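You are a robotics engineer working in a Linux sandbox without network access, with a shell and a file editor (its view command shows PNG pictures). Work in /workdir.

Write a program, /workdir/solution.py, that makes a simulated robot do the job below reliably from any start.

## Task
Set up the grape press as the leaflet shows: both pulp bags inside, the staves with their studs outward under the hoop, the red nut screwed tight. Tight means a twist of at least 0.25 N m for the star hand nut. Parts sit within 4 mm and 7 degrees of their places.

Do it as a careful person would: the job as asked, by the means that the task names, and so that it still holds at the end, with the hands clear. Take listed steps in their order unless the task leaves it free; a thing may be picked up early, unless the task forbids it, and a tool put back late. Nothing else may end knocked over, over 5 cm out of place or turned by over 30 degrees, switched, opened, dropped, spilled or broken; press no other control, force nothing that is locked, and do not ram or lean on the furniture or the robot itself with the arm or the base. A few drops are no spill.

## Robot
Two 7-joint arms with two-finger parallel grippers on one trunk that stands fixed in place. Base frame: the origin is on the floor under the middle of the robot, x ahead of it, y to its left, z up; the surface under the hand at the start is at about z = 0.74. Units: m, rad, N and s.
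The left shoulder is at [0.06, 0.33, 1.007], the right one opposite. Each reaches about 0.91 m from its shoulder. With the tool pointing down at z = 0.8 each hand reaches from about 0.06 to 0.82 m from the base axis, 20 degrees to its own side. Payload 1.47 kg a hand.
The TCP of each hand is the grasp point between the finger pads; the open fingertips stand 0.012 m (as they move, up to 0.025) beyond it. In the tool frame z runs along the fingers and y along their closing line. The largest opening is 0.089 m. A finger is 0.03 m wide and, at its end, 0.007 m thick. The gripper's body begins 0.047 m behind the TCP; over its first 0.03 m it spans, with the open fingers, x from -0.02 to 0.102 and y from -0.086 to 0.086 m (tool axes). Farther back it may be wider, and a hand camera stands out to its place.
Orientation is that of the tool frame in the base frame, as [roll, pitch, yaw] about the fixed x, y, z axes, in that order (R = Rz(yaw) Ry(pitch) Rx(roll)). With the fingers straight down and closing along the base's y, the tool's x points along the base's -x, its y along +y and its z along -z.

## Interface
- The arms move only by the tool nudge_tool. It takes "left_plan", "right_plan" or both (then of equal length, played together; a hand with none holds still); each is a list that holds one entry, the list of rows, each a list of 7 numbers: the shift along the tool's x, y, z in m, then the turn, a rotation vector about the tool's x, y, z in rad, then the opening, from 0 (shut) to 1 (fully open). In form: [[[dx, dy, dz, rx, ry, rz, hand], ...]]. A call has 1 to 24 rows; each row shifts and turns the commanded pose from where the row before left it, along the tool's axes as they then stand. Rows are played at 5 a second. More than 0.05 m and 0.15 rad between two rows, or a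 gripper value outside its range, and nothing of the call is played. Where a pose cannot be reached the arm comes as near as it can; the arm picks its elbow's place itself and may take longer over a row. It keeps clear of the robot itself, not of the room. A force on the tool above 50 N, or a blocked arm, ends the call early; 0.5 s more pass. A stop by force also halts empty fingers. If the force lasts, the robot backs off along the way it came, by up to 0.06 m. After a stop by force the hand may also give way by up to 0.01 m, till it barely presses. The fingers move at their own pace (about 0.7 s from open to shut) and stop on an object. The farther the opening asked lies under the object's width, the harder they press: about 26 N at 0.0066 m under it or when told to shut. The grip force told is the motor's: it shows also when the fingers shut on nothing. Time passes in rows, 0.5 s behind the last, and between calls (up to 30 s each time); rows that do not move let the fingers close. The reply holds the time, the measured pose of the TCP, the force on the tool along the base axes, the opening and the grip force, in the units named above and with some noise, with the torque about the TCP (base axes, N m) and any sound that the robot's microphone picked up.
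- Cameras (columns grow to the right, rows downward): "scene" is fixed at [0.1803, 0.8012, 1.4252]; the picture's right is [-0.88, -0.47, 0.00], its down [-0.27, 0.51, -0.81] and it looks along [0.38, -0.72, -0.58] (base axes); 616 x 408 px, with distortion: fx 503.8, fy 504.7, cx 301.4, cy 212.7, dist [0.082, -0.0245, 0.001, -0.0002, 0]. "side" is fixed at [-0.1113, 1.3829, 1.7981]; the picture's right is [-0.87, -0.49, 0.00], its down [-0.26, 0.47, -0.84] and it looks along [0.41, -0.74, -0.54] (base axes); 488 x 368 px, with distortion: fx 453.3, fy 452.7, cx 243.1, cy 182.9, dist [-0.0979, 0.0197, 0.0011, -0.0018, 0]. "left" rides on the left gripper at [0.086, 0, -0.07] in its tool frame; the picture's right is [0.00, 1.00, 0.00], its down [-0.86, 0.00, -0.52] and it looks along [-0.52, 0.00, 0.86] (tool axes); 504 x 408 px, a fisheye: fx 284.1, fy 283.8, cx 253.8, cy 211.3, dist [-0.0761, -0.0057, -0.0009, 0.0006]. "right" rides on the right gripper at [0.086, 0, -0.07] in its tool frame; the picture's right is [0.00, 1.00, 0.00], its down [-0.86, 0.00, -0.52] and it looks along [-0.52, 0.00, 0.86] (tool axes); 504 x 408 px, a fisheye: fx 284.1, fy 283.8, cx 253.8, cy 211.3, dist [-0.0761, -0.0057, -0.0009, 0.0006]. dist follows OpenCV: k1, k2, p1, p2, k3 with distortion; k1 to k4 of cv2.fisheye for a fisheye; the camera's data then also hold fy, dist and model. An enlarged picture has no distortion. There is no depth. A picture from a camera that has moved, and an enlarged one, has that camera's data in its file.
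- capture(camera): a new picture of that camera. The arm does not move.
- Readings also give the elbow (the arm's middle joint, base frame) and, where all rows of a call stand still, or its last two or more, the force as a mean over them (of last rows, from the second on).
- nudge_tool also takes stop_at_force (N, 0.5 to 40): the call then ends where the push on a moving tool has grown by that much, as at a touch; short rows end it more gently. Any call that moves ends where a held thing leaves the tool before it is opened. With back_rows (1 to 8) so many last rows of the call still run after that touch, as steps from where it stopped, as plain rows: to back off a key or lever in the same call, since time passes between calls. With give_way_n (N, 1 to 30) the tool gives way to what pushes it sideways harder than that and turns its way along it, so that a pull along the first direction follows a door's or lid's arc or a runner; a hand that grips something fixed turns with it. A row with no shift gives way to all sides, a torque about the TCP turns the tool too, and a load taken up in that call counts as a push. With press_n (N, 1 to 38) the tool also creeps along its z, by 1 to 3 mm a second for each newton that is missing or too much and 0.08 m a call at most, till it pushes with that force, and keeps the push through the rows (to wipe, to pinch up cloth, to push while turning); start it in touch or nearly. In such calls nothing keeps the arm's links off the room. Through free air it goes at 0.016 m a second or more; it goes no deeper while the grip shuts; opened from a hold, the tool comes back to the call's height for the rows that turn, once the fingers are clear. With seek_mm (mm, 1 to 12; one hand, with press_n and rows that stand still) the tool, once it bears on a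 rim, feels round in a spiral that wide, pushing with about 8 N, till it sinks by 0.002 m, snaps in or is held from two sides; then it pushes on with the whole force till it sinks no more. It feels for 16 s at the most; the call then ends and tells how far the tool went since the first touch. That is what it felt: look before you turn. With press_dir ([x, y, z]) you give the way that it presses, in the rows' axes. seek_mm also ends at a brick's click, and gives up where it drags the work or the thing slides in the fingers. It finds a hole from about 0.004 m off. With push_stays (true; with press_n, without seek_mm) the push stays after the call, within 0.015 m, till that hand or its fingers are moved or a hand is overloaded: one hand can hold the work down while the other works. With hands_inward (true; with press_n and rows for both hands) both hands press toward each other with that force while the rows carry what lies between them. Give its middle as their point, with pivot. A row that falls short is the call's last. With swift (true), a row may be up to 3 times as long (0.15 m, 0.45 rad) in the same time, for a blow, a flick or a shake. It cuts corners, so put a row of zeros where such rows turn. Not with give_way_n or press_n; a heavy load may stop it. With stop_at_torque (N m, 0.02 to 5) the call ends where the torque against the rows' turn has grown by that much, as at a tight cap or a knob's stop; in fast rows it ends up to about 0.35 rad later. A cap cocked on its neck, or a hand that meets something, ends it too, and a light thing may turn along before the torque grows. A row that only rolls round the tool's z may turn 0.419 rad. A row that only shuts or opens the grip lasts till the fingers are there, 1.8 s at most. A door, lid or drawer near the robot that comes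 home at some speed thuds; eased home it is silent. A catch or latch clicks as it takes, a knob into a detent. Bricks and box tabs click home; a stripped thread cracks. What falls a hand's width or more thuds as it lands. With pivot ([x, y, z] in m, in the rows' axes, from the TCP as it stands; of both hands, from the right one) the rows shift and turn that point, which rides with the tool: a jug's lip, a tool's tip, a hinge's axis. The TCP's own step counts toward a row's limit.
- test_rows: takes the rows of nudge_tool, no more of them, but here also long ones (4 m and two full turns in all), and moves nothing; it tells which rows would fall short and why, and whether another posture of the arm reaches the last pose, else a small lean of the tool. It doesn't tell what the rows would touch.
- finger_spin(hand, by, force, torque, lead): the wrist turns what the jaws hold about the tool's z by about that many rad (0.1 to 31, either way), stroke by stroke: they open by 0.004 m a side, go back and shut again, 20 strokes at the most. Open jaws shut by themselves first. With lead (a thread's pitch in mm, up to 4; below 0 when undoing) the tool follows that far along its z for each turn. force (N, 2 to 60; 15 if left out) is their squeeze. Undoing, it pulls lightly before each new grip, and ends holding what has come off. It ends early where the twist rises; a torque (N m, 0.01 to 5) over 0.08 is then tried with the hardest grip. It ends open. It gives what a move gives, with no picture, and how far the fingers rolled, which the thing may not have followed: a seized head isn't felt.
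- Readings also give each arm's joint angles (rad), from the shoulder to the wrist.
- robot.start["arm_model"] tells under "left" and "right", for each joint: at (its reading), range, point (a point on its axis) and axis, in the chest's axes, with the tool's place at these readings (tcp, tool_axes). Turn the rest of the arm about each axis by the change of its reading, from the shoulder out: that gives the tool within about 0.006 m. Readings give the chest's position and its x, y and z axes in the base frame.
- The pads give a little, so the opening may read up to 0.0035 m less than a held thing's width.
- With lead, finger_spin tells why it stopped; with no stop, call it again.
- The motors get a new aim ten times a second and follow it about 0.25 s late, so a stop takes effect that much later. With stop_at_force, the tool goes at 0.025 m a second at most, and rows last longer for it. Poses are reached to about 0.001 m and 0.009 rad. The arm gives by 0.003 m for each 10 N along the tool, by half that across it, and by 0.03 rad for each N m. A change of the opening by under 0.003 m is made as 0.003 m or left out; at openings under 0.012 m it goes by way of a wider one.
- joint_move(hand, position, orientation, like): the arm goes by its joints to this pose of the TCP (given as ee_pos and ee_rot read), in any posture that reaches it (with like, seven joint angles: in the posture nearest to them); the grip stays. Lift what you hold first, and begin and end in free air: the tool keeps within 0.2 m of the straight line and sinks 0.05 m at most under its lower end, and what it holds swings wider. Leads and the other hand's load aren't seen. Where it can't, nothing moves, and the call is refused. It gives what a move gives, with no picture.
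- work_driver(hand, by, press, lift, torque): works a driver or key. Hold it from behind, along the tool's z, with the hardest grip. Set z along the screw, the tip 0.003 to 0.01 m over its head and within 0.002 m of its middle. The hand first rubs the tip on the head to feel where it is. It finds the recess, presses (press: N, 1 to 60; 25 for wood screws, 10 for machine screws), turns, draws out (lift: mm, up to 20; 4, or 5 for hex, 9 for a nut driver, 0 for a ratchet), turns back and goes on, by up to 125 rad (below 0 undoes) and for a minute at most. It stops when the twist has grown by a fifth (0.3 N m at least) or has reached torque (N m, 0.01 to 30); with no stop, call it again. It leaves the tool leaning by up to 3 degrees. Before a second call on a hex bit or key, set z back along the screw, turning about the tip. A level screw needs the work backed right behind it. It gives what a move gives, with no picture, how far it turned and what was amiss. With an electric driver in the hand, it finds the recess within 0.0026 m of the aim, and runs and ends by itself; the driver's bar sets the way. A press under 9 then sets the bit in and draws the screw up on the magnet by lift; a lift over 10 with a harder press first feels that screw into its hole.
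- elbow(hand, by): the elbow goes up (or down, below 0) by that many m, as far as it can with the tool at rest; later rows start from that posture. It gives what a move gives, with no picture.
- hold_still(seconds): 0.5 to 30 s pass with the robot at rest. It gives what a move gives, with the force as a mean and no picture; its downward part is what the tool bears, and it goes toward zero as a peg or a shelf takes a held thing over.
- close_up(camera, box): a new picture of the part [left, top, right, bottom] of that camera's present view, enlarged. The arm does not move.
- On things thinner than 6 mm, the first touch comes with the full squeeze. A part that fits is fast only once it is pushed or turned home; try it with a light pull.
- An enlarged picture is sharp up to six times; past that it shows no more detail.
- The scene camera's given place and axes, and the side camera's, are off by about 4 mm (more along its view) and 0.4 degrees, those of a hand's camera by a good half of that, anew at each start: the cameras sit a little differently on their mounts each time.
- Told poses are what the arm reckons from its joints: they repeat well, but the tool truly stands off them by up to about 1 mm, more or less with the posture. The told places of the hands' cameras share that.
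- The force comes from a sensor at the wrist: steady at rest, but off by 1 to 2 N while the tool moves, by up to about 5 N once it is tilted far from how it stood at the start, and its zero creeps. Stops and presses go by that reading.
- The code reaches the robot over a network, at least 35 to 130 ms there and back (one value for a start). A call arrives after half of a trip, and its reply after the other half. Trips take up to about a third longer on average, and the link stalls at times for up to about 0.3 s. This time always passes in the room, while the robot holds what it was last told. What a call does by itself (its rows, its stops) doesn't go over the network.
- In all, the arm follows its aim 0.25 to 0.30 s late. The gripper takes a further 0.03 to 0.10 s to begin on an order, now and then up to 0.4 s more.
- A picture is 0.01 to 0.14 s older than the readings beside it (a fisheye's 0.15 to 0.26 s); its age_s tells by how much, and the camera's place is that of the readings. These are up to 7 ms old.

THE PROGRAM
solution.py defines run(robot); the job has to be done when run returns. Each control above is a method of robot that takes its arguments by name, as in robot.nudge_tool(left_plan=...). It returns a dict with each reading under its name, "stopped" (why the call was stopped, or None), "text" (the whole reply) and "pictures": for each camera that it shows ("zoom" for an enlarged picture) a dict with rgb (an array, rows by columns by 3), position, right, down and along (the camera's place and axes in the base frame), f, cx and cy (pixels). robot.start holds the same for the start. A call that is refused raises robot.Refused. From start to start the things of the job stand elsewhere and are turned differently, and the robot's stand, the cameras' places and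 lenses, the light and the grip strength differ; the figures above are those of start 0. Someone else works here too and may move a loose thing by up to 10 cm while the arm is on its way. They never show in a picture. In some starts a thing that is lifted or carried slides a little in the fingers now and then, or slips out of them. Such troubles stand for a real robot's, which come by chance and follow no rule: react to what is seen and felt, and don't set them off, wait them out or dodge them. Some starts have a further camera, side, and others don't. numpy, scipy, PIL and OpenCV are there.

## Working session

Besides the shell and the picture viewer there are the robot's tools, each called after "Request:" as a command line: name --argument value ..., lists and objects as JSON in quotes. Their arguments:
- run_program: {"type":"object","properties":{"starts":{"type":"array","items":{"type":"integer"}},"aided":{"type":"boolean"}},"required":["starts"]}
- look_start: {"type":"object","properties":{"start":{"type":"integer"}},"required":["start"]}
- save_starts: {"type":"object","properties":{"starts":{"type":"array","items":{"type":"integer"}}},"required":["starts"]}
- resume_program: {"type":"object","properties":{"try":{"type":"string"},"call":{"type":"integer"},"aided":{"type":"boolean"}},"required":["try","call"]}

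Start 0 reads:
time_s: 0.0
left_ee_pos: [0.4057, 0.2227, 1.102]
left_ee_rot: [-3.14, 0.003, 3.138]
left_force: [0.0, 0.0, 0.0]
left_moment: [0.0, 0.0, 0.0]
left_finger_gap: 0.0888
left_grip_force: 0.0
left_joint angles: [1.485, -0.675, -0.805, 2.009, -0.469, 1.628, -2.372]
left_elbow: [0.0849, 0.4869, 1.2581]
right_ee_pos: [0.4539, -0.0888, 1.0169]
right_ee_rot: [-3.142, 0.0, -3.141]
right_force: [0.0, 0.0, 0.0]
right_moment: [0.0, 0.0, 0.0]
right_finger_gap: 0.0888
right_grip_force: 0.1
right_joint angles: [0.452, -0.052, 0.094, 1.957, 0.005, 1.237, -2.597]
right_elbow: [0.0911, -0.309, 1.302]
chest position: [0.0001, 0.0001, 1.0073]
chest axes: [[1.0, -0.0002, 0.0], [0.0002, 1.0, 0.0], [0.0, 0.0, 1.0]]
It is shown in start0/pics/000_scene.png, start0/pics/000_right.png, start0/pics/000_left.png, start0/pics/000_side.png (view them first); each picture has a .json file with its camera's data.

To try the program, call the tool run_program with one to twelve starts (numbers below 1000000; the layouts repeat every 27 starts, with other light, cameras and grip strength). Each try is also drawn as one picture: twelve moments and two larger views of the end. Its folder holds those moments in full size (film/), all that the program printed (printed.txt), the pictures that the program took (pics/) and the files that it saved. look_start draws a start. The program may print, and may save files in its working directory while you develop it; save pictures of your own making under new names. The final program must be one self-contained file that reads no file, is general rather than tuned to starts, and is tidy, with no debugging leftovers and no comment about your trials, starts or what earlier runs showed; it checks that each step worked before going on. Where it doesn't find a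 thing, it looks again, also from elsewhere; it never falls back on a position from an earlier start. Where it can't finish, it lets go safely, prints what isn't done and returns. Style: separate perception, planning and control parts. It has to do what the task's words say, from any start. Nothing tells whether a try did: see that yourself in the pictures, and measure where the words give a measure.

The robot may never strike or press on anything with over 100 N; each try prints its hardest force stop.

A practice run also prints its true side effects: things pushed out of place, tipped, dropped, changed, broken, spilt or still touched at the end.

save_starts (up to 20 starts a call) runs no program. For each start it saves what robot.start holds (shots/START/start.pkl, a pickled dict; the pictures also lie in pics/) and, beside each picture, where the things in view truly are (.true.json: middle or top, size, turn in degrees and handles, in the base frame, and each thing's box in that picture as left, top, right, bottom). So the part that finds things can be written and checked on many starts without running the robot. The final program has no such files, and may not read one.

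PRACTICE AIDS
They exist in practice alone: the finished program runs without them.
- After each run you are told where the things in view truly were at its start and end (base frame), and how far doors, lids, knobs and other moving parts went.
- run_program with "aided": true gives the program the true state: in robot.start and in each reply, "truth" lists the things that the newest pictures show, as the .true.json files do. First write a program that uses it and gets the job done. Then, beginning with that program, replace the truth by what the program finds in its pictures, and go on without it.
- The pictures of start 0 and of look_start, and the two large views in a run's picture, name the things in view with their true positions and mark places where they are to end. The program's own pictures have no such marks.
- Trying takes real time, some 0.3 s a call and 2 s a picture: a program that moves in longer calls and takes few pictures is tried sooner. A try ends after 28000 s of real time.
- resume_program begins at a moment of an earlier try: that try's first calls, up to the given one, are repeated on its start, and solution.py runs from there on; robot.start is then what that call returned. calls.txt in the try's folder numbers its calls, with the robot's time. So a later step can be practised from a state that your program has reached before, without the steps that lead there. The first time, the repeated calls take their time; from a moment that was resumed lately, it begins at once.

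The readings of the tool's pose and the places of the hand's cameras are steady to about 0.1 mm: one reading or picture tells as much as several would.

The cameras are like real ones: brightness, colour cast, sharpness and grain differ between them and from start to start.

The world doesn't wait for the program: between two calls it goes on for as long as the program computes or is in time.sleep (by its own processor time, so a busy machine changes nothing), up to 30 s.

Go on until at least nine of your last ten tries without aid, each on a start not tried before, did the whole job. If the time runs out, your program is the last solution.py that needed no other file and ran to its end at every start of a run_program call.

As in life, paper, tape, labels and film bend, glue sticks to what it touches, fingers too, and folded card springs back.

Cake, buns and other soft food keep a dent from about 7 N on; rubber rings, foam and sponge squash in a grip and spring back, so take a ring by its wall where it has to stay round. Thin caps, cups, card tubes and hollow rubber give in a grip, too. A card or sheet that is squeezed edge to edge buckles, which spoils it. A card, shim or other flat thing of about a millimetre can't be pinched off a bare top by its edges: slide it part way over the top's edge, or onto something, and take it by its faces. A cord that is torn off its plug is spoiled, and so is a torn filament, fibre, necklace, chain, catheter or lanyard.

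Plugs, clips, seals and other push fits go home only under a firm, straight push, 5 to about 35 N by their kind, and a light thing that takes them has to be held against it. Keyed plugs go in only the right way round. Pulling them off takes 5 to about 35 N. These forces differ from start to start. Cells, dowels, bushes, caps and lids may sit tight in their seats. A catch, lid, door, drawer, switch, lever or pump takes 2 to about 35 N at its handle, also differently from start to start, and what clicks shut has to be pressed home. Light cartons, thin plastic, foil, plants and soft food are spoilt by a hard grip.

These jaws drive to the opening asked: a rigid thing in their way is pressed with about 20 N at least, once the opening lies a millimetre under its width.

```bash
cd /workdir; ls -laR . | head -60; cat start0/pics/*.json; nproc; free -g; python3 -c "import cv2,scipy,numpy;print(cv2.__version__,scipy.__version__,numpy.__version__)"
```

```text
.:
total 16
drwxr-xr-x  4 agent agent 4096 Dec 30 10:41 .
drwxr-xr-x 22 root  root  4096 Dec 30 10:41 ..
drwxr-xr-x  2 agent agent 4096 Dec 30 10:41 pics
drwxr-xr-x  3 agent agent 4096 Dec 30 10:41 start0

./pics:
total 8
drwxr-xr-x 2 agent agent 4096 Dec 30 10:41 .
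drwxr-xr-x 4 agent agent 4096 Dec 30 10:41 ..

./start0:
total 12
drwxr-xr-x 3 agent agent 4096 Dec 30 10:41 .
drwxr-xr-x 4 agent agent 4096 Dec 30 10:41 ..
drwxr-xr-x 2 agent agent 4096 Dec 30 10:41 pics

./start0/pics:
total 1356
drwxr-xr-x 2 agent agent   4096 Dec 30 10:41 .
drwxr-xr-x 3 agent agent   4096 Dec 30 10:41 ..
-rw-r--r-- 1 agent agent    273 Jan  1  1970 000_left.json
-rw-r--r-- 1 agent agent 341420 Jan  1  1970 000_left.png
-rw-r--r-- 1 agent agent    275 Jan  1  1970 000_right.json
-rw-r--r-- 1 agent agent 301578 Jan  1  1970 000_right.png
-rw-r--r-- 1 agent agent    275 Jan  1  1970 000_scene.json
-rw-r--r-- 1 agent agent 392976 Jan  1  1970 000_scene.png
-rw-r--r-- 1 agent agent    278 Jan  1  1970 000_side.json
-rw-r--r-- 1 agent agent 320617 Jan  1  1970 000_side.png
{"position": [0.319, 0.2233, 1.1725], "right": [0.0026, 1.0, -0.0022], "down": [0.8534, -0.001, 0.5212], "along": [0.5212, -0.0033, -0.8534], "f": 284.1, "cx": 253.8, "cy": 211.3, "fy": 283.8, "dist": [-0.0761, -0.0057, -0.0009, 0.0006], "model": "fisheye", "age_s": 0.187}{"position": [0.3681, -0.0892, 1.0871], "right": [-0.0006, 1.0, -0.0003], "down": [0.8554, 0.0007, 0.5179], "along": [0.5179, 0.0001, -0.8554], "f": 284.1, "cx": 253.8, "cy": 211.3, "fy": 283.8, "dist": [-0.0761, -0.0057, -0.0009, 0.0006], "model": "fisheye", "age_s": 0.227}{"position": [0.1803, 0.8012, 1.4252], "right": [-0.8843, -0.467, 0.0], "down": [-0.2711, 0.5134, -0.8142], "along": [0.3802, -0.7199, -0.5806], "f": 503.8, "cx": 301.4, "cy": 212.7, "fy": 504.7, "dist": [0.082, -0.0245, 0.001, -0.0002, 0], "model": "radial", "age_s": 0.094}{"position": [-0.1113, 1.3829, 1.7981], "right": [-0.874, -0.4859, 0.0], "down": [-0.2602, 0.4681, -0.8445], "along": [0.4103, -0.7381, -0.5355], "f": 453.3, "cx": 243.1, "cy": 182.9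, "fy": 452.7, "dist": [-0.0979, 0.0197, 0.0011, -0.0018, 0], "model": "radial", "age_s": 0.072}2
               total        used        free      shared  buff/cache   available
Mem:               3           0           3           0           0           3
Swap:              0           0           0
4.12.0 1.16.1 2.3.5
```

View /workdir/start0/pics/000_scene.png

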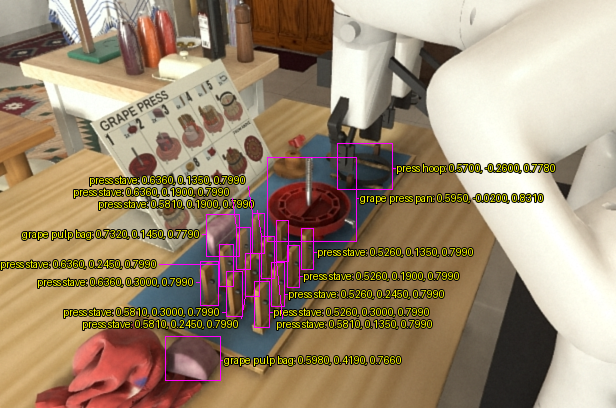

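View /workdir/start0/pics/000_right.png

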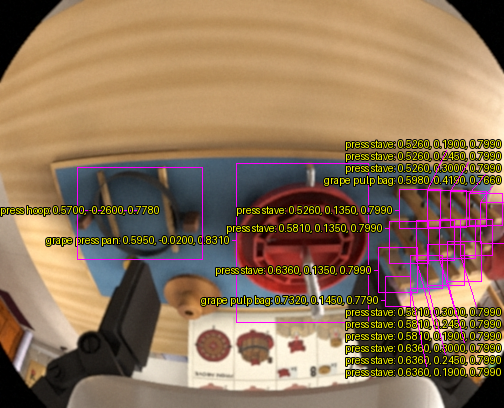

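View /workdir/start0/pics/000_left.png

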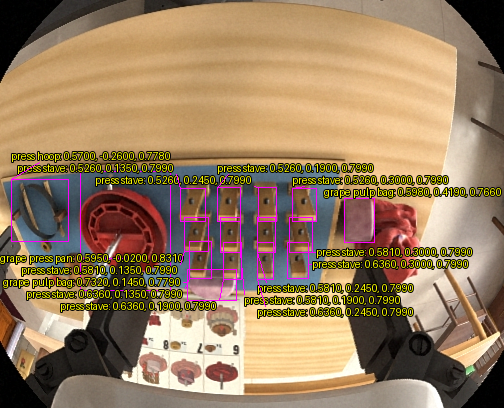

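View /workdir/start0/pics/000_side.png

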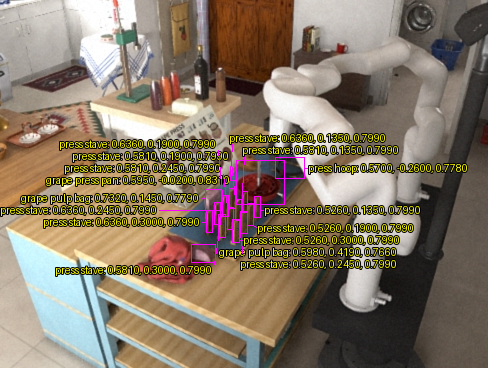

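Request:
save_starts --starts '[0,1,2,3,4,5,6,7,8,9,10,11,12,13,14,15,16,17,18,19]'

```text
shots/0: start.pkl, pics/000_scene.true.json, pics/000_right.true.json, pics/000_left.true.json, pics/000_side.true.json
shots/1: start.pkl, pics/000_scene.true.json, pics/000_right.true.json, pics/000_left.true.json, pics/000_side.true.json
shots/2: start.pkl, pics/000_scene.true.json, pics/000_right.true.json, pics/000_left.true.json, pics/000_side.true.json
shots/3: start.pkl, pics/000_scene.true.json, pics/000_right.true.json, pics/000_left.true.json, pics/000_side.true.json
shots/4: start.pkl, pics/000_scene.true.json, pics/000_right.true.json, pics/000_left.true.json, pics/000_side.true.json
shots/5: start.pkl, pics/000_scene.true.json, pics/000_right.true.json, pics/000_left.true.json, pics/000_side.true.json
shots/6: start.pkl, pics/000_scene.true.json, pics/000_right.true.json, pics/000_left.true.json, pics/000_side.true.json
shots/7: start.pkl, pics/000_scene.true.json, pics/000_right.true.json, pics/000_left.true.json, pics/000_side.true.json
shots/8: start.pkl, pics/000_scene.true.json, pics/000_right.true.json, pics/000_left.true.json, pics/000_side.true.json
shots/9: start.pkl, pics/000_scene.true.json, pics/000_right.true.json, pics/000_left.true.json, pics/000_side.true.json
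shots/10: start.pkl, pics/000_scene.true.json, pics/000_right.true.json, pics/000_left.true.json, pics/000_side.true.json
shots/11: start.pkl, pics/000_scene.true.json, pics/000_right.true.json, pics/000_left.true.json, pics/000_side.true.json
shots/12: start.pkl, pics/000_scene.true.json, pics/000_right.true.json, pics/000_left.true.json, pics/000_side.true.json
shots/13: start.pkl, pics/000_scene.true.json, pics/000_right.true.json, pics/000_left.true.json, pics/000_side.true.json
shots/14: start.pkl, pics/000_scene.true.json, pics/000_right.true.json, pics/000_left.true.json, pics/000_side.true.json
shots/15: start.pkl, pics/000_scene.true.json, pics/000_right.true.json, pics/000_left.true.json, pics/000_side.true.json
shots/16: start.pkl, pics/000_scene.true.json, pics/000_right.true.json, pics/000_left.true.json, pics/000_side.true.json
shots/17: start.pkl, pics/000_scene.true.json, pics/000_right.true.json, pics/000_left.true.json, pics/000_side.true.json
shots/18: start.pkl, pics/000_scene.true.json, pics/000_right.true.json, pics/000_left.true.json, pics/000_side.true.json
shots/19: start.pkl, pics/000_scene.true.json, pics/000_right.true.json, pics/000_left.true.json, pics/000_side.true.json
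```

Request:
save_starts --starts '[20,21,22,23,24,25,26]'

```text
shots/20: start.pkl, pics/000_scene.true.json, pics/000_right.true.json, pics/000_left.true.json, pics/000_side.true.json
shots/21: start.pkl, pics/000_scene.true.json, pics/000_right.true.json, pics/000_left.true.json, pics/000_side.true.json
shots/22: start.pkl, pics/000_scene.true.json, pics/000_right.true.json, pics/000_left.true.json, pics/000_side.true.json
shots/23: start.pkl, pics/000_scene.true.json, pics/000_right.true.json, pics/000_left.true.json, pics/000_side.true.json
shots/24: start.pkl, pics/000_scene.true.json, pics/000_right.true.json, pics/000_left.true.json, pics/000_side.true.json
shots/25: start.pkl, pics/000_scene.true.json, pics/000_right.true.json, pics/000_left.true.json, pics/000_side.true.json
shots/26: start.pkl, pics/000_scene.true.json, pics/000_right.true.json, pics/000_left.true.json, pics/000_side.true.json
```

```bash
cd /workdir; ls shots/0 shots/0/pics; cat shots/0/pics/000_scene.true.json; echo; cat shots/0/pics/000_right.true.json | head -c 1500; python3 -c "
import pickle
s=pickle.load(open('shots/0/start.pkl','rb'))
for k,v in s.items():
    if k=='pictures':
        for c,p in v.items(): print(c,{a:(b.shape if a=='rgb' else b) for a,b in p.items()})
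    else: print(k,v)
"
```

```text
shots/0:
pics
start.pkl

shots/0/pics:
000_left.json
000_left.png
000_left.true.json
000_right.json
000_right.png
000_right.true.json
000_scene.json
000_scene.png
000_scene.true.json
000_side.json
000_side.png
000_side.true.json
{"time_s": 0.0, "things": [{"name": "grape press pan", "centre": [0.595, -0.02, 0.831], "size": [0.188, 0.209, 0.158], "yaw": -90.0, "tilt": 0, "foot_top_z": [0.752, 0.91], "box": [267, 157, 356, 241]}, {"name": "grape pulp bag", "centre": [0.598, 0.419, 0.766], "size": [0.096, 0.04, 0.055], "yaw": -168.0, "tilt": 75, "foot_top_z": [0.74, 0.793], "box": [165, 336, 220, 380]}, {"name": "grape pulp bag", "centre": [0.732, 0.145, 0.779], "size": [0.096, 0.04, 0.055], "yaw": -90.0, "tilt": 0, "foot_top_z": [0.752, 0.807], "box": [206, 214, 239, 256]}, {"name": "press stave", "centre": [0.526, 0.3, 0.799], "size": [0.025, 0.018, 0.095], "yaw": -90.0, "tilt": 0, "foot_top_z": [0.752, 0.847], "box": [254, 281, 269, 327]}, {"name": "press stave", "centre": [0.526, 0.245, 0.799], "size": [0.025, 0.018, 0.095], "yaw": -90.0, "tilt": 0, "foot_top_z": [0.752, 0.847], "box": [271, 262, 284, 306]}, {"name": "press stave", "centre": [0.526, 0.19, 0.799], "size": [0.025, 0.018, 0.095], "yaw": -90.0, "tilt": 0, "foot_top_z": [0.752, 0.847], "box": [287, 245, 299, 287]}, {"name": "press stave", "centre": [0.526, 0.135, 0.799], "size": [0.025, 0.018, 0.095], "yaw": -90.0, "tilt": 0, "foot_top_z": [0.752, 0.847], "box": [301, 228, 313, 269]}, {"name": "press stave", "centre": [0.581, 0.3, 0.799], "size": [0.025, 0.018, 0.095], "yaw": -90.0, "tilt": 0, "foot_top_z": [0.752, 0.847], "box": [226, 271, 242, 316]}, {"name": "press stave", "centre": [0.581, 0.245, 0.799], "size": [0.025, 0.018, 0.095], "yaw": -90.0, "tilt": 0, "foot_top_z":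 [0.752, 0.847], "box": [245, 253, 259, 296]}, {"name": "press stave", "centre": [0.581, 0.19, 0.799], "size": [0.025, 0.018, 0.095], "yaw": -90.0, "tilt": 0, "foot_top_z": [0.752, 0.847], "box": [261, 236, 274, 278]}, {"name": "press stave", "centre": [0.581, 0.135, 0.799], "size": [0.025, 0.018, 0.095], "yaw": -90.0, "tilt": 0, "foot_top_z": [0.752, 0.847], "box": [276, 220, 288, 261]}, {"name": "press stave", "centre": [0.636, 0.3, 0.799], "size": [0.025, 0.018, 0.095], "yaw": -90.0, "tilt": 0, "foot_top_z": [0.752, 0.847], "box": [200, 261, 218, 305]}, {"name": "press stave", "centre": [0.636, 0.245, 0.799], "size": [0.025, 0.018, 0.095], "yaw": -90.0, "tilt": 0, "foot_top_z": [0.752, 0.847], "box": [219, 244, 233, 286]}, {"name": "press stave", "centre": [0.636, 0.19, 0.799], "size": [0.025, 0.018, 0.095], "yaw": -90.0, "tilt": 0, "foot_top_z": [0.752, 0.847], "box": [236, 227, 250, 269]}, {"name": "press stave", "centre": [0.636, 0.135, 0.799], "size": [0.025, 0.018, 0.095], "yaw": -90.0, "tilt": 0, "foot_top_z": [0.752, 0.847], "box": [252, 213, 264, 253]}, {"name": "press hoop", "centre": [0.57, -0.26, 0.778], "size": [0.196, 0.144, 0.036], "yaw": -90.0, "tilt": 0, "foot_top_z": [0.76, 0.796], "box": [337, 143, 392, 189]}]}
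{"time_s": 0.0, "things": [{"name": "grape press pan", "centre": [0.595, -0.02, 0.831], "size": [0.188, 0.209, 0.158], "yaw": -90.0, "tilt": 0, "foot_top_z": [0.752, 0.91], "box": [236, 163, 368, 322]}, {"name": "grape pulp bag", "centre": [0.598, 0.419, 0.766], "size": [0.096, 0.04, 0.055], "yaw": -168.0, "tilt": 75, "foot_top_z": [0.74, 0.793], "box": [480, 202, 505, 243]}, {"name": "grape pulp bag", "centre": [0.732, 0.145, 0.779], "size": [0.096, 0.04, 0.055], "yaw": -90.0, "tilt": 0, "foot_top_z": [0.752, 0.807], "box": [385, 276, 410, 306]}, {"name": "press stave", "centre": [0.526, 0.3, 0.799], "size": [0.025, 0.018, 0.095], "yaw": -90.0, "tilt": 0, "foot_top_z": [0.752, 0.847], "box": [469, 193, 502, 225]}, {"name": "press stave", "centre": [0.526, 0.245, 0.799], "size": [0.025, 0.018, 0.095], "yaw": -90.0, "tilt": 0, "foot_top_z": [0.752, 0.847], "box": [450, 191, 486, 226]}, {"name": "press stave", "centre": [0.526, 0.19, 0.799], "size": [0.025, 0.018, 0.095], "yaw": -90.0, "tilt": 0, "foot_top_z": [0.752, 0.847], "box": [427, 190, 466, 227]}, {"name": "press stave", "centre": [0.526, 0.135, 0.799], "size": [0.025, 0.018, 0.095], "yaw": -90.0, "tilt": 0, "foot_top_z": [0.752, 0.847], "box": [399, 189, 440, 228]}, {"name": "press stave", "centre": [0.581, 0.3, 0.799], "size": [0.025, 0.018, 0.095], "yaw": -90.0, "tilt": 0, "foot_top_z": [0.752, 0.847], "box": [460, 219, 492, 255]}, {"name": "press stave", "centre": [0.581, 0.245, 0.799], "size": [0.025, 0.018, 0.095]stopped None
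text time_s: 0.0
left_ee_pos: [0.4057, 0.2227, 1.102]
left_ee_rot: [-3.14, 0.003, 3.138]
left_force: [0.0, 0.0, 0.0]
left_moment: [0.0, 0.0, 0.0]
left_finger_gap: 0.0888
left_grip_force: 0.0
left_joint angles: [1.485, -0.675, -0.805, 2.009, -0.469, 1.628, -2.372]
left_elbow: [0.0849, 0.4869, 1.2581]
right_ee_pos: [0.4539, -0.0888, 1.0169]
right_ee_rot: [-3.142, 0.0, -3.141]
right_force: [0.0, 0.0, 0.0]
right_moment: [0.0, 0.0, 0.0]
right_finger_gap: 0.0888
right_grip_force: 0.1
right_joint angles: [0.452, -0.052, 0.094, 1.957, 0.005, 1.237, -2.597]
right_elbow: [0.0911, -0.309, 1.302]
chest position: [0.0001, 0.0001, 1.0073]
chest axes: [[1.0, -0.0002, 0.0], [0.0002, 1.0, 0.0], [0.0, 0.0, 1.0]]
time_s 0.0
left_ee_pos [0.4057, 0.2227, 1.102]
left_ee_rot [-3.14, 0.003, 3.138]
left_force [0.0, 0.0, 0.0]
left_moment [0.0, 0.0, 0.0]
left_finger_gap 0.0888
left_grip_force 0.0
left_joint angles [1.485, -0.675, -0.805, 2.009, -0.469, 1.628, -2.372]
left_elbow [0.0849, 0.4869, 1.2581]
right_ee_pos [0.4539, -0.0888, 1.0169]
right_ee_rot [-3.142, 0.0, -3.141]
right_force [0.0, 0.0, 0.0]
right_moment [0.0, 0.0, 0.0]
right_finger_gap 0.0888
right_grip_force 0.1
right_joint angles [0.452, -0.052, 0.094, 1.957, 0.005, 1.237, -2.597]
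right_elbow [0.0911, -0.309, 1.302]
chest position [0.0001, 0.0001, 1.0073]
chest axes [[1.0, -0.0002, 0.0], [0.0002, 1.0, 0.0], [0.0, 0.0, 1.0]]
scene {'position': array([0.1803, 0.8012, 1.4252]), 'right': array([-0.8843, -0.467 ,  0.    ]), 'down': array([-0.2711,  0.5134, -0.8142]), 'along': array([ 0.3802, -0.7199, -0.5806]), 'f': 503.8, 'cx': 301.4, 'cy': 212.7, 'fy': 504.7, 'dist': array([ 0.082 , -0.0245,  0.001 , -0.0002,  0.    ]), 'model': 'radial', 'age_s': 0.094, 'rgb': (408, 616, 3)}
right {'position': array([ 0.3681, -0.0892,  1.0871]), 'right': array([-6.e-04,  1.e+00, -3.e-04]), 'down': array([8.554e-01, 7.000e-04, 5.179e-01]), 'along': array([ 5.179e-01,  1.000e-04, -8.554e-01]), 'f': 284.1, 'cx': 253.8, 'cy': 211.3, 'fy': 283.8, 'dist': array([-0.0761, -0.0057, -0.0009,  0.0006]), 'model': 'fisheye', 'age_s': 0.227, 'rgb': (408, 504, 3)}
left {'position': array([0.319 , 0.2233, 1.1725]), 'right': array([ 0.0026,  1.    , -0.0022]), 'down': array([ 0.8534, -0.001 ,  0.5212]), 'along': array([ 0.5212, -0.0033, -0.8534]), 'f': 284.1, 'cx': 253.8, 'cy': 211.3, 'fy': 283.8, 'dist': array([-0.0761, -0.0057, -0.0009,  0.0006]), 'model': 'fisheye', 'age_s': 0.187, 'rgb': (408, 504, 3)}
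side {'position': array([-0.1113,  1.3829,  1.7981]), 'right': array([-0.874 , -0.4859,  0.    ]), 'down': array([-0.2602,  0.4681, -0.8445]), 'along': array([ 0.4103, -0.7381, -0.5355]), 'f': 453.3, 'cx': 243.1, 'cy': 182.9, 'fy': 452.7, 'dist': array([-0.0979,  0.0197,  0.0011, -0.0018,  0.    ]), 'model': 'radial', 'age_s': 0.072, 'rgb': (368, 488, 3)}
arm_model {'left': {'at': [1.48562, -0.67509, -0.80407, 2.0087, -0.4688, 1.62857, -2.37138], 'range': [[-3.05433, 3.05433], [-2.02458, 2.05949], [-3.05433, 3.05433], [-0.05236, 3.15905], [-3.05433, 3.05433], [-1.65806, 3.10669], [-3.05433, 3.05433]], 'point': [[0.06, 0.33, 0.0], [0.06, 0.33, 0.0], [0.0444, 0.5125, 0.2287], [0.0845, 0.4874, 0.2515], [0.3505, 0.2765, 0.3416], [0.3505, 0.2765, 0.3416], [0.4052, 0.2232, 0.2449]], 'axis': [[0.0, 0.0, -1.0], [0.9964, 0.085, 0.0], [0.0531, -0.6228, -0.7806], [0.6435, 0.6191, -0.4501], [-0.7141, 0.6973, -0.0617], [0.6986, 0.7155, 0.001], [-0.0035, 0.002, 1.0]], 'slides': [False, False, False, False, False, False, False], 'tcp': [0.4057, 0.2229, 0.0952], 'tool_axes': [[-1.0, 0.0033, -0.0035], [0.0033, 1.0, -0.002], [0.0035, -0.002, -1.0]]}, 'right': {'at': [0.45221, -0.05236, 0.0946, 1.95582, 0.00541, 1.23831, -2.59653], 'range': [[-3.05433, 3.05433], [-2.02458, 2.05949], [-3.05433, 3.05433], [-0.05236, 3.15905], [-3.05433, 3.05433], [-1.65806, 3.10669], [-3.05433, 3.05433]], 'point': [[0.06, -0.33, 0.0], [0.06, -0.33, 0.0], [0.0462, -0.3367, 0.2926], [0.091, -0.3094, 0.2953], [0.3892, -0.1282, 0.2567], [0.3892, -0.1282, 0.2567], [0.4542, -0.0888, 0.1597]], 'axis': [[0.0, 0.0, 1.0], [-0.437, 0.8995, 0.0], [-0.0471, -0.0229, 0.9986], [-0.5198, 0.8543, -0.0049], [0.8082, 0.4899, -0.3267], [-0.5183, 0.8552, 0.0002], [-0.0003, 0.0, -1.0]], 'slides': [False, False, False, False, False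, False, False], 'tcp': [0.4541, -0.0888, 0.0099], 'tool_axes': [[-1.0, 0.0002, 0.0003], [0.0002, 1.0, 0.0], [-0.0003, 0.0, -1.0]]}}
```

```bash
cd /workdir; python3 -c "
import json,glob
for s in range(27):
    print('--- start',s, sorted(x.split('_')[-1] for x in glob.glob(f'shots/{s}/pics/*.png')))
    seen={}
    for f in glob.glob(f'shots/{s}/pics/*.true.json'):
        for t in json.load(open(f))['things']:
            seen[(t['name'],tuple(t['centre']))]=t
    st=[t for k,t in sorted(seen.items()) if k[0]=='press stave']
    for k,t in sorted(seen.items()):
        if k[0]!='press stave': print('  ',t['name'],t['centre'],t['size'],t['yaw'],t['tilt'],t['foot_top_z'], {a:b for a,b in t.items() if a not in ('name','centre','size','yaw','tilt','foot_top_z','box')})
    print('   staves',len(st),[(t['centre'][0],t['centre'][1],t['yaw']) for t in st], set(tuple(t['size']) for t in st))
"
```

```text
--- start 0 ['left.png', 'right.png', 'scene.png', 'side.png']
   grape press pan [0.595, -0.02, 0.831] [0.188, 0.209, 0.158] -90.0 0 [0.752, 0.91] {}
   grape pulp bag [0.598, 0.419, 0.766] [0.096, 0.04, 0.055] -168.0 75 [0.74, 0.793] {}
   grape pulp bag [0.732, 0.145, 0.779] [0.096, 0.04, 0.055] -90.0 0 [0.752, 0.807] {}
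   press hoop [0.57, -0.26, 0.778] [0.196, 0.144, 0.036] -90.0 0 [0.76, 0.796] {}
   staves 12 [(0.526, 0.135, -90.0), (0.526, 0.19, -90.0), (0.526, 0.245, -90.0), (0.526, 0.3, -90.0), (0.581, 0.135, -90.0), (0.581, 0.19, -90.0), (0.581, 0.245, -90.0), (0.581, 0.3, -90.0), (0.636, 0.135, -90.0), (0.636, 0.19, -90.0), (0.636, 0.245, -90.0), (0.636, 0.3, -90.0)] {(0.025, 0.018, 0.095)}
--- start 1 ['left.png', 'right.png', 'scene.png', 'side.png']
   grape press pan [0.596, 0.0, 0.831] [0.188, 0.209, 0.158] -90.0 0 [0.752, 0.91] {}
   grape pulp bag [0.733, 0.166, 0.779] [0.096, 0.04, 0.055] -90.0 0 [0.752, 0.807] {}
   grape pulp bag [0.8, 0.333, 0.778] [0.096, 0.04, 0.055] -180.0 14 [0.74, 0.816] {}
   press hoop [0.572, -0.24, 0.778] [0.196, 0.144, 0.036] -90.0 0 [0.76, 0.796] {}
   staves 12 [(0.527, 0.155, -90.0), (0.527, 0.21, -90.0), (0.527, 0.265, -90.0), (0.527, 0.32, -90.0), (0.582, 0.155, -90.0), (0.582, 0.21, -90.0), (0.582, 0.265, -90.0), (0.582, 0.32, -90.0), (0.637, 0.155, -90.0), (0.637, 0.21, -90.0), (0.637, 0.265, -90.0), (0.637, 0.32, -90.0)] {(0.025, 0.018, 0.095)}
--- start 2 ['left.png', 'right.png', 'scene.png', 'side.png']
   grape press pan [0.645, -0.07, 0.831] [0.188, 0.209, 0.158] -90.0 0 [0.752, 0.91] {}
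   grape pulp bag [0.77, 0.25, 0.779] [0.096, 0.04, 0.055] -56.0 0 [0.752, 0.807] {}
   grape pulp bag [0.803, -0.012, 0.779] [0.096, 0.04, 0.055] -81.0 0 [0.752, 0.807] {}
   press hoop [0.62, -0.31, 0.778] [0.196, 0.144, 0.036] -90.0 0 [0.76, 0.796] {}
   staves 12 [(0.576, 0.085, -90.0), (0.576, 0.14, -90.0), (0.576, 0.195, -90.0), (0.576, 0.25, -90.0), (0.631, 0.085, -90.0), (0.631, 0.14, -90.0), (0.631, 0.195, -90.0), (0.631, 0.25, -90.0), (0.686, 0.085, -90.0), (0.686, 0.14, -90.0), (0.686, 0.195, -90.0), (0.686, 0.25, -90.0)] {(0.025, 0.018, 0.095)}
--- start 3 ['left.png', 'right.png', 'scene.png', 'side.png']
   grape press pan [0.595, -0.02, 0.831] [0.188, 0.209, 0.158] -90.0 0 [0.752, 0.91] {}
   grape pulp bag [0.709, 0.179, 0.779] [0.096, 0.04, 0.055] 14.0 0 [0.752, 0.807] {}
   grape pulp bag [0.749, 0.306, 0.779] [0.096, 0.04, 0.055] -167.0 0 [0.752, 0.807] {}
   press hoop [0.57, -0.26, 0.778] [0.196, 0.144, 0.036] -90.0 0 [0.76, 0.796] {}
   staves 12 [(0.526, 0.135, -90.0), (0.526, 0.19, -90.0), (0.526, 0.245, -90.0), (0.526, 0.3, -90.0), (0.581, 0.135, -90.0), (0.581, 0.19, -90.0), (0.581, 0.245, -90.0), (0.581, 0.3, -90.0), (0.636, 0.135, -90.0), (0.636, 0.19, -90.0), (0.636, 0.245, -90.0), (0.636, 0.3, -90.0)] {(0.025, 0.018, 0.095)}
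--- start 4 ['left.png', 'right.png', 'scene.png', 'side.png']
   grape press pan [0.645, -0.07, 0.831] [0.188, 0.209, 0.158] -90.0 0 [0.752, 0.91] {}
   grape pulp bag [0.782, 0.095, 0.779] [0.096, 0.04, 0.055] -90.0 0 [0.752, 0.807] {}
   grape pulp bag [0.83, 0.236, 0.779] [0.096, 0.04, 0.055] 136.0 0 [0.752, 0.807] {}
   press hoop [0.62, -0.31, 0.778] [0.196, 0.144, 0.036] -90.0 0 [0.76, 0.796] {}
   staves 12 [(0.576, 0.085, -90.0), (0.576, 0.14, -90.0), (0.576, 0.195, -90.0), (0.576, 0.25, -90.0), (0.631, 0.085, -90.0), (0.631, 0.14, -90.0), (0.631, 0.195, -90.0), (0.631, 0.25, -90.0), (0.686, 0.085, -90.0), (0.686, 0.14, -90.0), (0.686, 0.195, -90.0), (0.686, 0.25, -90.0)] {(0.025, 0.018, 0.095)}
--- start 5 ['left.png', 'right.png', 'scene.png', 'side.png']
   grape press pan [0.645, -0.07, 0.831] [0.188, 0.209, 0.158] -90.0 0 [0.752, 0.91] {}
   grape pulp bag [0.777, 0.381, 0.76] [0.096, 0.04, 0.055] 0.0 90 [0.733, 0.786] {}
   grape pulp bag [0.782, 0.095, 0.779] [0.096, 0.04, 0.055] -90.0 0 [0.752, 0.807] {}
   press hoop [0.62, -0.31, 0.778] [0.196, 0.144, 0.036] -90.0 0 [0.76, 0.796] {}
   staves 12 [(0.576, 0.085, -90.0), (0.576, 0.14, -90.0), (0.576, 0.195, -90.0), (0.576, 0.25, -90.0), (0.631, 0.085, -90.0), (0.631, 0.14, -90.0), (0.631, 0.195, -90.0), (0.631, 0.25, -90.0), (0.686, 0.085, -90.0), (0.686, 0.14, -90.0), (0.686, 0.195, -90.0), (0.686, 0.25, -90.0)] {(0.025, 0.018, 0.095)}
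--- start 6 ['left.png', 'right.png', 'scene.png', 'side.png']
   grape press pan [0.645, -0.07, 0.831] [0.188, 0.209, 0.158] -90.0 0 [0.752, 0.91] {}
   grape pulp bag [0.786, 0.129, 0.779] [0.096, 0.04, 0.055] 2.0 0 [0.752, 0.807] {}
   grape pulp bag [0.811, 0.282, 0.779] [0.096, 0.04, 0.055] -83.0 0 [0.752, 0.807] {}
   press hoop [0.62, -0.31, 0.778] [0.196, 0.144, 0.036] -90.0 0 [0.76, 0.796] {}
   staves 12 [(0.576, 0.085, -90.0), (0.576, 0.14, -90.0), (0.576, 0.195, -90.0), (0.576, 0.25, -90.0), (0.631, 0.085, -90.0), (0.631, 0.14, -90.0), (0.631, 0.195, -90.0), (0.631, 0.25, -90.0), (0.686, 0.085, -90.0), (0.686, 0.14, -90.0), (0.686, 0.195, -90.0), (0.686, 0.25, -90.0)] {(0.025, 0.018, 0.095)}
--- start 7 ['left.png', 'right.png', 'scene.png', 'side.png']
   grape press pan [0.645, 0.03, 0.831] [0.188, 0.209, 0.158] -90.0 0 [0.752, 0.91] {}
   grape pulp bag [0.681, 0.421, 0.779] [0.096, 0.04, 0.055] -167.0 0 [0.752, 0.807] {}
   grape pulp bag [0.75, 0.229, 0.779] [0.096, 0.04, 0.055] 96.0 0 [0.752, 0.807] {}
   press hoop [0.62, -0.21, 0.778] [0.196, 0.144, 0.036] -90.0 0 [0.76, 0.796] {}
   staves 12 [(0.576, 0.185, -90.0), (0.576, 0.24, -90.0), (0.576, 0.295, -90.0), (0.576, 0.35, -90.0), (0.631, 0.185, -90.0), (0.631, 0.24, -90.0), (0.631, 0.295, -90.0), (0.631, 0.35, -90.0), (0.686, 0.185, -90.0), (0.686, 0.24, -90.0), (0.686, 0.295, -90.0), (0.686, 0.35, -90.0)] {(0.025, 0.018, 0.095)}
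--- start 8 ['left.png', 'right.png', 'scene.png', 'side.png']
   grape press pan [0.644, -0.159, 0.831] [0.188, 0.209, 0.158] -90.0 0 [0.752, 0.91] {}
   grape pulp bag [0.764, 0.014, 0.779] [0.096, 0.04, 0.055] -95.0 0 [0.752, 0.807] {}
   grape pulp bag [0.849, 0.157, 0.778] [0.096, 0.04, 0.055] 120.0 15 [0.74, 0.815] {}
   press hoop [0.62, -0.399, 0.778] [0.196, 0.144, 0.036] -90.0 0 [0.76, 0.796] {}
   staves 12 [(0.575, -0.004, -90.0), (0.575, 0.051, -90.0), (0.575, 0.106, -90.0), (0.575, 0.161, -90.0), (0.63, -0.004, -90.0), (0.63, 0.051, -90.0), (0.63, 0.106, -90.0), (0.63, 0.161, -90.0), (0.685, -0.004, -90.0), (0.685, 0.051, -90.0), (0.685, 0.106, -90.0), (0.685, 0.161, -90.0)] {(0.025, 0.018, 0.095)}
--- start 9 ['left.png', 'right.png', 'scene.png', 'side.png']
   grape press pan [0.645, 0.03, 0.831] [0.188, 0.209, 0.158] -90.0 0 [0.752, 0.91] {}
   grape pulp bag [0.757, 0.22, 0.779] [0.096, 0.04, 0.055] -136.0 0 [0.752, 0.807] {}
   grape pulp bag [0.856, 0.335, 0.777] [0.096, 0.04, 0.055] 39.0 11 [0.74, 0.814] {}
   press hoop [0.62, -0.21, 0.778] [0.196, 0.144, 0.036] -90.0 0 [0.76, 0.796] {}
   staves 12 [(0.576, 0.185, -90.0), (0.576, 0.24, -90.0), (0.576, 0.295, -90.0), (0.576, 0.35, -90.0), (0.631, 0.185, -90.0), (0.631, 0.24, -90.0), (0.631, 0.295, -90.0), (0.631, 0.35, -90.0), (0.686, 0.185, -90.0), (0.686, 0.24, -90.0), (0.686, 0.295, -90.0), (0.686, 0.35, -90.0)] {(0.025, 0.018, 0.095)}
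--- start 10 ['left.png', 'right.png', 'scene.png', 'side.png']
   grape press pan [0.645, -0.07, 0.831] [0.188, 0.209, 0.158] -90.0 0 [0.752, 0.91] {}
   grape pulp bag [0.748, 0.29, 0.779] [0.096, 0.04, 0.055] 114.0 0 [0.752, 0.807] {}
   grape pulp bag [0.802, 0.099, 0.779] [0.096, 0.04, 0.055] -76.0 0 [0.752, 0.807] {}
   press hoop [0.62, -0.31, 0.778] [0.196, 0.144, 0.036] -90.0 0 [0.76, 0.796] {}
   staves 12 [(0.576, 0.085, -90.0), (0.576, 0.14, -90.0), (0.576, 0.195, -90.0), (0.576, 0.25, -90.0), (0.631, 0.085, -90.0), (0.631, 0.14, -90.0), (0.631, 0.195, -90.0), (0.631, 0.25, -90.0), (0.686, 0.085, -90.0), (0.686, 0.14, -90.0), (0.686, 0.195, -90.0), (0.686, 0.25, -90.0)] {(0.025, 0.018, 0.095)}
--- start 11 ['left.png', 'right.png', 'scene.png', 'side.png']
   grape press pan [0.645, -0.07, 0.831] [0.188, 0.209, 0.158] -90.0 0 [0.752, 0.91] {}
   grape pulp bag [0.76, 0.098, 0.779] [0.096, 0.04, 0.055] 44.0 0 [0.752, 0.807] {}
   grape pulp bag [0.81, 0.289, 0.779] [0.096, 0.04, 0.055] 39.0 0 [0.752, 0.807] {}
   press hoop [0.62, -0.31, 0.778] [0.196, 0.144, 0.036] -90.0 0 [0.76, 0.796] {}
   staves 12 [(0.576, 0.085, -90.0), (0.576, 0.14, -90.0), (0.576, 0.195, -90.0), (0.576, 0.25, -90.0), (0.631, 0.085, -90.0), (0.631, 0.14, -90.0), (0.631, 0.195, -90.0), (0.631, 0.25, -90.0), (0.686, 0.085, -90.0), (0.686, 0.14, -90.0), (0.686, 0.195, -90.0), (0.686, 0.25, -90.0)] {(0.025, 0.018, 0.095)}
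--- start 12 ['left.png', 'right.png', 'scene.png', 'side.png']
   grape press pan [0.645, 0.03, 0.831] [0.188, 0.209, 0.158] -90.0 0 [0.752, 0.91] {}
   grape pulp bag [0.794, 0.067, 0.779] [0.096, 0.04, 0.055] 75.0 0 [0.752, 0.807] {}
   grape pulp bag [0.808, 0.323, 0.779] [0.096, 0.04, 0.055] -177.0 0 [0.752, 0.807] {}
   press hoop [0.62, -0.21, 0.778] [0.196, 0.144, 0.036] -90.0 0 [0.76, 0.796] {}
   staves 12 [(0.576, 0.185, -90.0), (0.576, 0.24, -90.0), (0.576, 0.295, -90.0), (0.576, 0.35, -90.0), (0.631, 0.185, -90.0), (0.631, 0.24, -90.0), (0.631, 0.295, -90.0), (0.631, 0.35, -90.0), (0.686, 0.185, -90.0), (0.686, 0.24, -90.0), (0.686, 0.295, -90.0), (0.686, 0.35, -90.0)] {(0.025, 0.018, 0.095)}
--- start 13 ['left.png', 'right.png', 'scene.png', 'side.png']
   grape press pan [0.645, -0.07, 0.831] [0.188, 0.209, 0.158] -90.0 0 [0.752, 0.91] {}
   grape pulp bag [0.79, 0.066, 0.779] [0.096, 0.04, 0.055] -5.0 0 [0.752, 0.807] {}
   grape pulp bag [0.896, 0.288, 0.76] [0.096, 0.04, 0.055] 84.0 90 [0.74, 0.78] {}
   press hoop [0.62, -0.31, 0.778] [0.196, 0.144, 0.036] -90.0 0 [0.76, 0.796] {}
   staves 12 [(0.576, 0.085, -90.0), (0.576, 0.14, -90.0), (0.576, 0.195, -90.0), (0.576, 0.25, -90.0), (0.631, 0.085, -90.0), (0.631, 0.14, -90.0), (0.631, 0.195, -90.0), (0.631, 0.25, -90.0), (0.686, 0.085, -90.0), (0.686, 0.14, -90.0), (0.686, 0.195, -90.0), (0.686, 0.25, -90.0)] {(0.025, 0.018, 0.095)}
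--- start 14 ['left.png', 'right.png', 'scene.png', 'side.png']
   grape press pan [0.595, -0.02, 0.831] [0.188, 0.209, 0.158] -90.0 0 [0.752, 0.91] {}
   grape pulp bag [0.702, 0.151, 0.779] [0.096, 0.04, 0.055] -66.0 0 [0.752, 0.807] {}
   grape pulp bag [0.753, 0.334, 0.779] [0.096, 0.04, 0.055] 38.0 0 [0.752, 0.807] {}
   press hoop [0.57, -0.26, 0.778] [0.196, 0.144, 0.036] -90.0 0 [0.76, 0.796] {}
   staves 12 [(0.526, 0.135, -90.0), (0.526, 0.19, -90.0), (0.526, 0.245, -90.0), (0.526, 0.3, -90.0), (0.581, 0.135, -90.0), (0.581, 0.19, -90.0), (0.581, 0.245, -90.0), (0.581, 0.3, -90.0), (0.636, 0.135, -90.0), (0.636, 0.19, -90.0), (0.636, 0.245, -90.0), (0.636, 0.3, -90.0)] {(0.025, 0.018, 0.095)}
--- start 15 ['left.png', 'right.png', 'scene.png', 'side.png']
   grape press pan [0.641, -0.075, 0.831] [0.188, 0.209, 0.158] -90.0 0 [0.752, 0.91] {}
   grape pulp bag [0.805, 0.069, 0.779] [0.096, 0.04, 0.055] 74.0 0 [0.752, 0.807] {}
   grape pulp bag [0.815, 0.228, 0.779] [0.096, 0.04, 0.055] 93.0 0 [0.752, 0.807] {}
   press hoop [0.614, -0.315, 0.778] [0.196, 0.144, 0.036] -90.0 0 [0.76, 0.796] {}
   staves 12 [(0.574, 0.08, -90.0), (0.574, 0.135, -90.0), (0.574, 0.19, -90.0), (0.575, 0.245, -90.0), (0.629, 0.08, -90.0), (0.629, 0.135, -90.0), (0.629, 0.19, -90.0), (0.63, 0.245, -90.0), (0.684, 0.08, -90.0), (0.684, 0.135, -90.0), (0.684, 0.19, -90.0), (0.685, 0.245, -90.0)] {(0.025, 0.018, 0.095)}
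--- start 16 ['left.png', 'right.png', 'scene.png', 'side.png']
   grape press pan [0.645, 0.13, 0.831] [0.188, 0.209, 0.158] -90.0 0 [0.752, 0.91] {}
   grape pulp bag [0.765, 0.296, 0.779] [0.096, 0.04, 0.055] 169.0 0 [0.752, 0.807] {}
   grape pulp bag [0.819, 0.51, 0.779] [0.096, 0.04, 0.055] -111.0 0 [0.752, 0.807] {}
   press hoop [0.62, -0.11, 0.778] [0.196, 0.144, 0.036] -90.0 0 [0.76, 0.796] {}
   staves 12 [(0.576, 0.285, -90.0), (0.576, 0.34, -90.0), (0.576, 0.395, -90.0), (0.576, 0.45, -90.0), (0.631, 0.285, -90.0), (0.631, 0.34, -90.0), (0.631, 0.395, -90.0), (0.631, 0.45, -90.0), (0.686, 0.285, -90.0), (0.686, 0.34, -90.0), (0.686, 0.395, -90.0), (0.686, 0.45, -90.0)] {(0.025, 0.018, 0.095)}
--- start 17 ['left.png', 'right.png', 'scene.png', 'side.png']
   grape press pan [0.645, 0.119, 0.831] [0.188, 0.209, 0.158] -90.0 0 [0.752, 0.91] {}
   grape pulp bag [0.722, 0.515, 0.779] [0.096, 0.04, 0.055] -153.0 0 [0.752, 0.807] {}
   grape pulp bag [0.785, 0.341, 0.779] [0.096, 0.04, 0.055] 113.0 0 [0.752, 0.807] {}
   press hoop [0.622, -0.121, 0.778] [0.196, 0.144, 0.036] -90.0 0 [0.76, 0.796] {}
   staves 12 [(0.574, 0.384, -90.0), (0.574, 0.439, -90.0), (0.575, 0.274, -90.0), (0.575, 0.329, -90.0), (0.629, 0.384, -90.0), (0.629, 0.439, -90.0), (0.63, 0.274, -90.0), (0.63, 0.329, -90.0), (0.684, 0.385, -90.0), (0.684, 0.44, -90.0), (0.685, 0.275, -90.0), (0.685, 0.33, -90.0)] {(0.025, 0.018, 0.095)}
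--- start 18 ['left.png', 'right.png', 'scene.png', 'side.png']
   grape press pan [0.595, 0.08, 0.831] [0.188, 0.209, 0.158] -90.0 0 [0.752, 0.91] {}
   grape pulp bag [0.708, 0.369, 0.779] [0.096, 0.04, 0.055] -90.0 0 [0.752, 0.807] {}
   grape pulp bag [0.745, 0.128, 0.779] [0.096, 0.04, 0.055] 101.0 0 [0.752, 0.807] {}
   press hoop [0.57, -0.16, 0.778] [0.196, 0.144, 0.036] -90.0 0 [0.76, 0.796] {}
   staves 12 [(0.526, 0.235, -90.0), (0.526, 0.29, -90.0), (0.526, 0.345, -90.0), (0.526, 0.4, -90.0), (0.581, 0.235, -90.0), (0.581, 0.29, -90.0), (0.581, 0.345, -90.0), (0.581, 0.4, -90.0), (0.636, 0.235, -90.0), (0.636, 0.29, -90.0), (0.636, 0.345, -90.0), (0.636, 0.4, -90.0)] {(0.025, 0.018, 0.095)}
--- start 19 ['left.png', 'right.png', 'scene.png', 'side.png']
   grape press pan [0.595, -0.02, 0.831] [0.188, 0.209, 0.158] -90.0 0 [0.752, 0.91] {}
   grape pulp bag [0.732, 0.145, 0.779] [0.096, 0.04, 0.055] -90.0 0 [0.752, 0.807] {}
   grape pulp bag [0.738, 0.371, 0.779] [0.096, 0.04, 0.055] 5.0 0 [0.752, 0.807] {}
   press hoop [0.57, -0.26, 0.778] [0.196, 0.144, 0.036] -90.0 0 [0.76, 0.796] {}
   staves 12 [(0.526, 0.135, -90.0), (0.526, 0.19, -90.0), (0.526, 0.245, -90.0), (0.526, 0.3, -90.0), (0.581, 0.135, -90.0), (0.581, 0.19, -90.0), (0.581, 0.245, -90.0), (0.581, 0.3, -90.0), (0.636, 0.135, -90.0), (0.636, 0.19, -90.0), (0.636, 0.245, -90.0), (0.636, 0.3, -90.0)] {(0.025, 0.018, 0.095)}
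--- start 20 ['left.png', 'right.png', 'scene.png', 'side.png']
   grape press pan [0.641, -0.073, 0.831] [0.188, 0.209, 0.158] -89.0 0 [0.752, 0.91] {}
   grape pulp bag [0.807, 0.046, 0.779] [0.096, 0.04, 0.055] -95.0 0 [0.752, 0.807] {}
   grape pulp bag [0.823, 0.302, 0.779] [0.096, 0.04, 0.055] -104.0 0 [0.752, 0.807] {}
   press hoop [0.62, -0.313, 0.778] [0.196, 0.144, 0.036] -89.0 0 [0.76, 0.796] {}
   staves 12 [(0.569, 0.246, -89.0), (0.57, 0.136, -89.0), (0.57, 0.191, -89.0), (0.571, 0.081, -89.0), (0.624, 0.247, -89.0), (0.625, 0.137, -89.0), (0.625, 0.192, -89.0), (0.626, 0.082, -89.0), (0.679, 0.248, -89.0), (0.68, 0.138, -89.0), (0.68, 0.193, -89.0), (0.681, 0.083, -89.0)] {(0.025, 0.018, 0.095)}
--- start 21 ['left.png', 'right.png', 'scene.png', 'side.png']
   grape press pan [0.645, -0.07, 0.831] [0.188, 0.209, 0.158] -90.0 0 [0.752, 0.91] {}
   grape pulp bag [0.766, 0.243, 0.779] [0.096, 0.04, 0.055] -9.0 0 [0.752, 0.807] {}
   grape pulp bag [0.805, -0.025, 0.779] [0.096, 0.04, 0.055] 117.0 0 [0.752, 0.807] {}
   press hoop [0.62, -0.31, 0.778] [0.196, 0.144, 0.036] -90.0 0 [0.76, 0.796] {}
   staves 12 [(0.576, 0.085, -90.0), (0.576, 0.14, -90.0), (0.576, 0.195, -90.0), (0.576, 0.25, -90.0), (0.631, 0.085, -90.0), (0.631, 0.14, -90.0), (0.631, 0.195, -90.0), (0.631, 0.25, -90.0), (0.686, 0.085, -90.0), (0.686, 0.14, -90.0), (0.686, 0.195, -90.0), (0.686, 0.25, -90.0)] {(0.025, 0.018, 0.095)}
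--- start 22 ['left.png', 'right.png', 'scene.png', 'side.png']
   grape press pan [0.645, 0.03, 0.831] [0.188, 0.209, 0.158] -90.0 0 [0.752, 0.91] {}
   grape pulp bag [0.751, 0.193, 0.779] [0.096, 0.04, 0.055] -96.0 0 [0.752, 0.807] {}
   grape pulp bag [0.834, 0.38, 0.779] [0.096, 0.04, 0.055] -97.0 0 [0.752, 0.807] {}
   press hoop [0.62, -0.21, 0.778] [0.196, 0.144, 0.036] -90.0 0 [0.76, 0.796] {}
   staves 12 [(0.576, 0.185, -90.0), (0.576, 0.24, -90.0), (0.576, 0.295, -90.0), (0.576, 0.35, -90.0), (0.631, 0.185, -90.0), (0.631, 0.24, -90.0), (0.631, 0.295, -90.0), (0.631, 0.35, -90.0), (0.686, 0.185, -90.0), (0.686, 0.24, -90.0), (0.686, 0.295, -90.0), (0.686, 0.35, -90.0)] {(0.025, 0.018, 0.095)}
--- start 23 ['left.png', 'right.png', 'scene.png', 'side.png']
   grape press pan [0.641, -0.013, 0.831] [0.188, 0.209, 0.158] -90.0 0 [0.752, 0.91] {}
   grape pulp bag [0.754, 0.173, 0.779] [0.096, 0.04, 0.055] -122.0 0 [0.752, 0.807] {}
   grape pulp bag [0.856, 0.325, 0.776] [0.096, 0.04, 0.055] 29.0 10 [0.74, 0.813] {}
   press hoop [0.616, -0.253, 0.778] [0.196, 0.144, 0.036] -90.0 0 [0.76, 0.796] {}
   staves 12 [(0.572, 0.142, -90.0), (0.572, 0.197, -90.0), (0.572, 0.252, -90.0), (0.572, 0.307, -90.0), (0.627, 0.142, -90.0), (0.627, 0.197, -90.0), (0.627, 0.252, -90.0), (0.627, 0.307, -90.0), (0.682, 0.142, -90.0), (0.682, 0.197, -90.0), (0.682, 0.252, -90.0), (0.682, 0.307, -90.0)] {(0.025, 0.018, 0.095)}
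--- start 24 ['left.png', 'right.png', 'scene.png', 'side.png']
   grape press pan [0.645, -0.07, 0.831] [0.188, 0.209, 0.158] -90.0 0 [0.752, 0.91] {}
   grape pulp bag [0.755, 0.117, 0.779] [0.096, 0.04, 0.055] -102.0 0 [0.752, 0.807] {}
   grape pulp bag [0.777, 0.319, 0.779] [0.096, 0.04, 0.055] -24.0 0 [0.752, 0.807] {}
   press hoop [0.62, -0.31, 0.778] [0.196, 0.144, 0.036] -90.0 0 [0.76, 0.796] {}
   staves 12 [(0.576, 0.085, -90.0), (0.576, 0.14, -90.0), (0.576, 0.195, -90.0), (0.576, 0.25, -90.0), (0.631, 0.085, -90.0), (0.631, 0.14, -90.0), (0.631, 0.195, -90.0), (0.631, 0.25, -90.0), (0.686, 0.085, -90.0), (0.686, 0.14, -90.0), (0.686, 0.195, -90.0), (0.686, 0.25, -90.0)] {(0.025, 0.018, 0.095)}
--- start 25 ['left.png', 'right.png', 'scene.png', 'side.png']
   grape press pan [0.645, -0.07, 0.831] [0.188, 0.209, 0.158] -90.0 0 [0.752, 0.91] {}
   grape pulp bag [0.736, 0.229, 0.779] [0.096, 0.04, 0.055] 99.0 0 [0.752, 0.807] {}
   grape pulp bag [0.804, -0.045, 0.779] [0.096, 0.04, 0.055] 75.0 0 [0.752, 0.807] {}
   press hoop [0.62, -0.31, 0.778] [0.196, 0.144, 0.036] -90.0 0 [0.76, 0.796] {}
   staves 12 [(0.576, 0.085, -90.0), (0.576, 0.14, -90.0), (0.576, 0.195, -90.0), (0.576, 0.25, -90.0), (0.631, 0.085, -90.0), (0.631, 0.14, -90.0), (0.631, 0.195, -90.0), (0.631, 0.25, -90.0), (0.686, 0.085, -90.0), (0.686, 0.14, -90.0), (0.686, 0.195, -90.0), (0.686, 0.25, -90.0)] {(0.025, 0.018, 0.095)}
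--- start 26 ['left.png', 'right.png', 'scene.png', 'side.png']
   grape press pan [0.645, -0.07, 0.831] [0.188, 0.209, 0.158] -90.0 0 [0.752, 0.91] {}
   grape pulp bag [0.768, 0.177, 0.779] [0.096, 0.04, 0.055] -40.0 0 [0.752, 0.807] {}
   grape pulp bag [0.799, 0.31, 0.779] [0.096, 0.04, 0.055] 146.0 0 [0.752, 0.807] {}
   press hoop [0.62, -0.31, 0.778] [0.196, 0.144, 0.036] -90.0 0 [0.76, 0.796] {}
   staves 12 [(0.576, 0.085, -90.0), (0.576, 0.14, -90.0), (0.576, 0.195, -90.0), (0.576, 0.25, -90.0), (0.631, 0.085, -90.0), (0.631, 0.14, -90.0), (0.631, 0.195, -90.0), (0.631, 0.25, -90.0), (0.686, 0.085, -90.0), (0.686, 0.14, -90.0), (0.686, 0.195, -90.0), (0.686, 0.25, -90.0)] {(0.025, 0.018, 0.095)}
```

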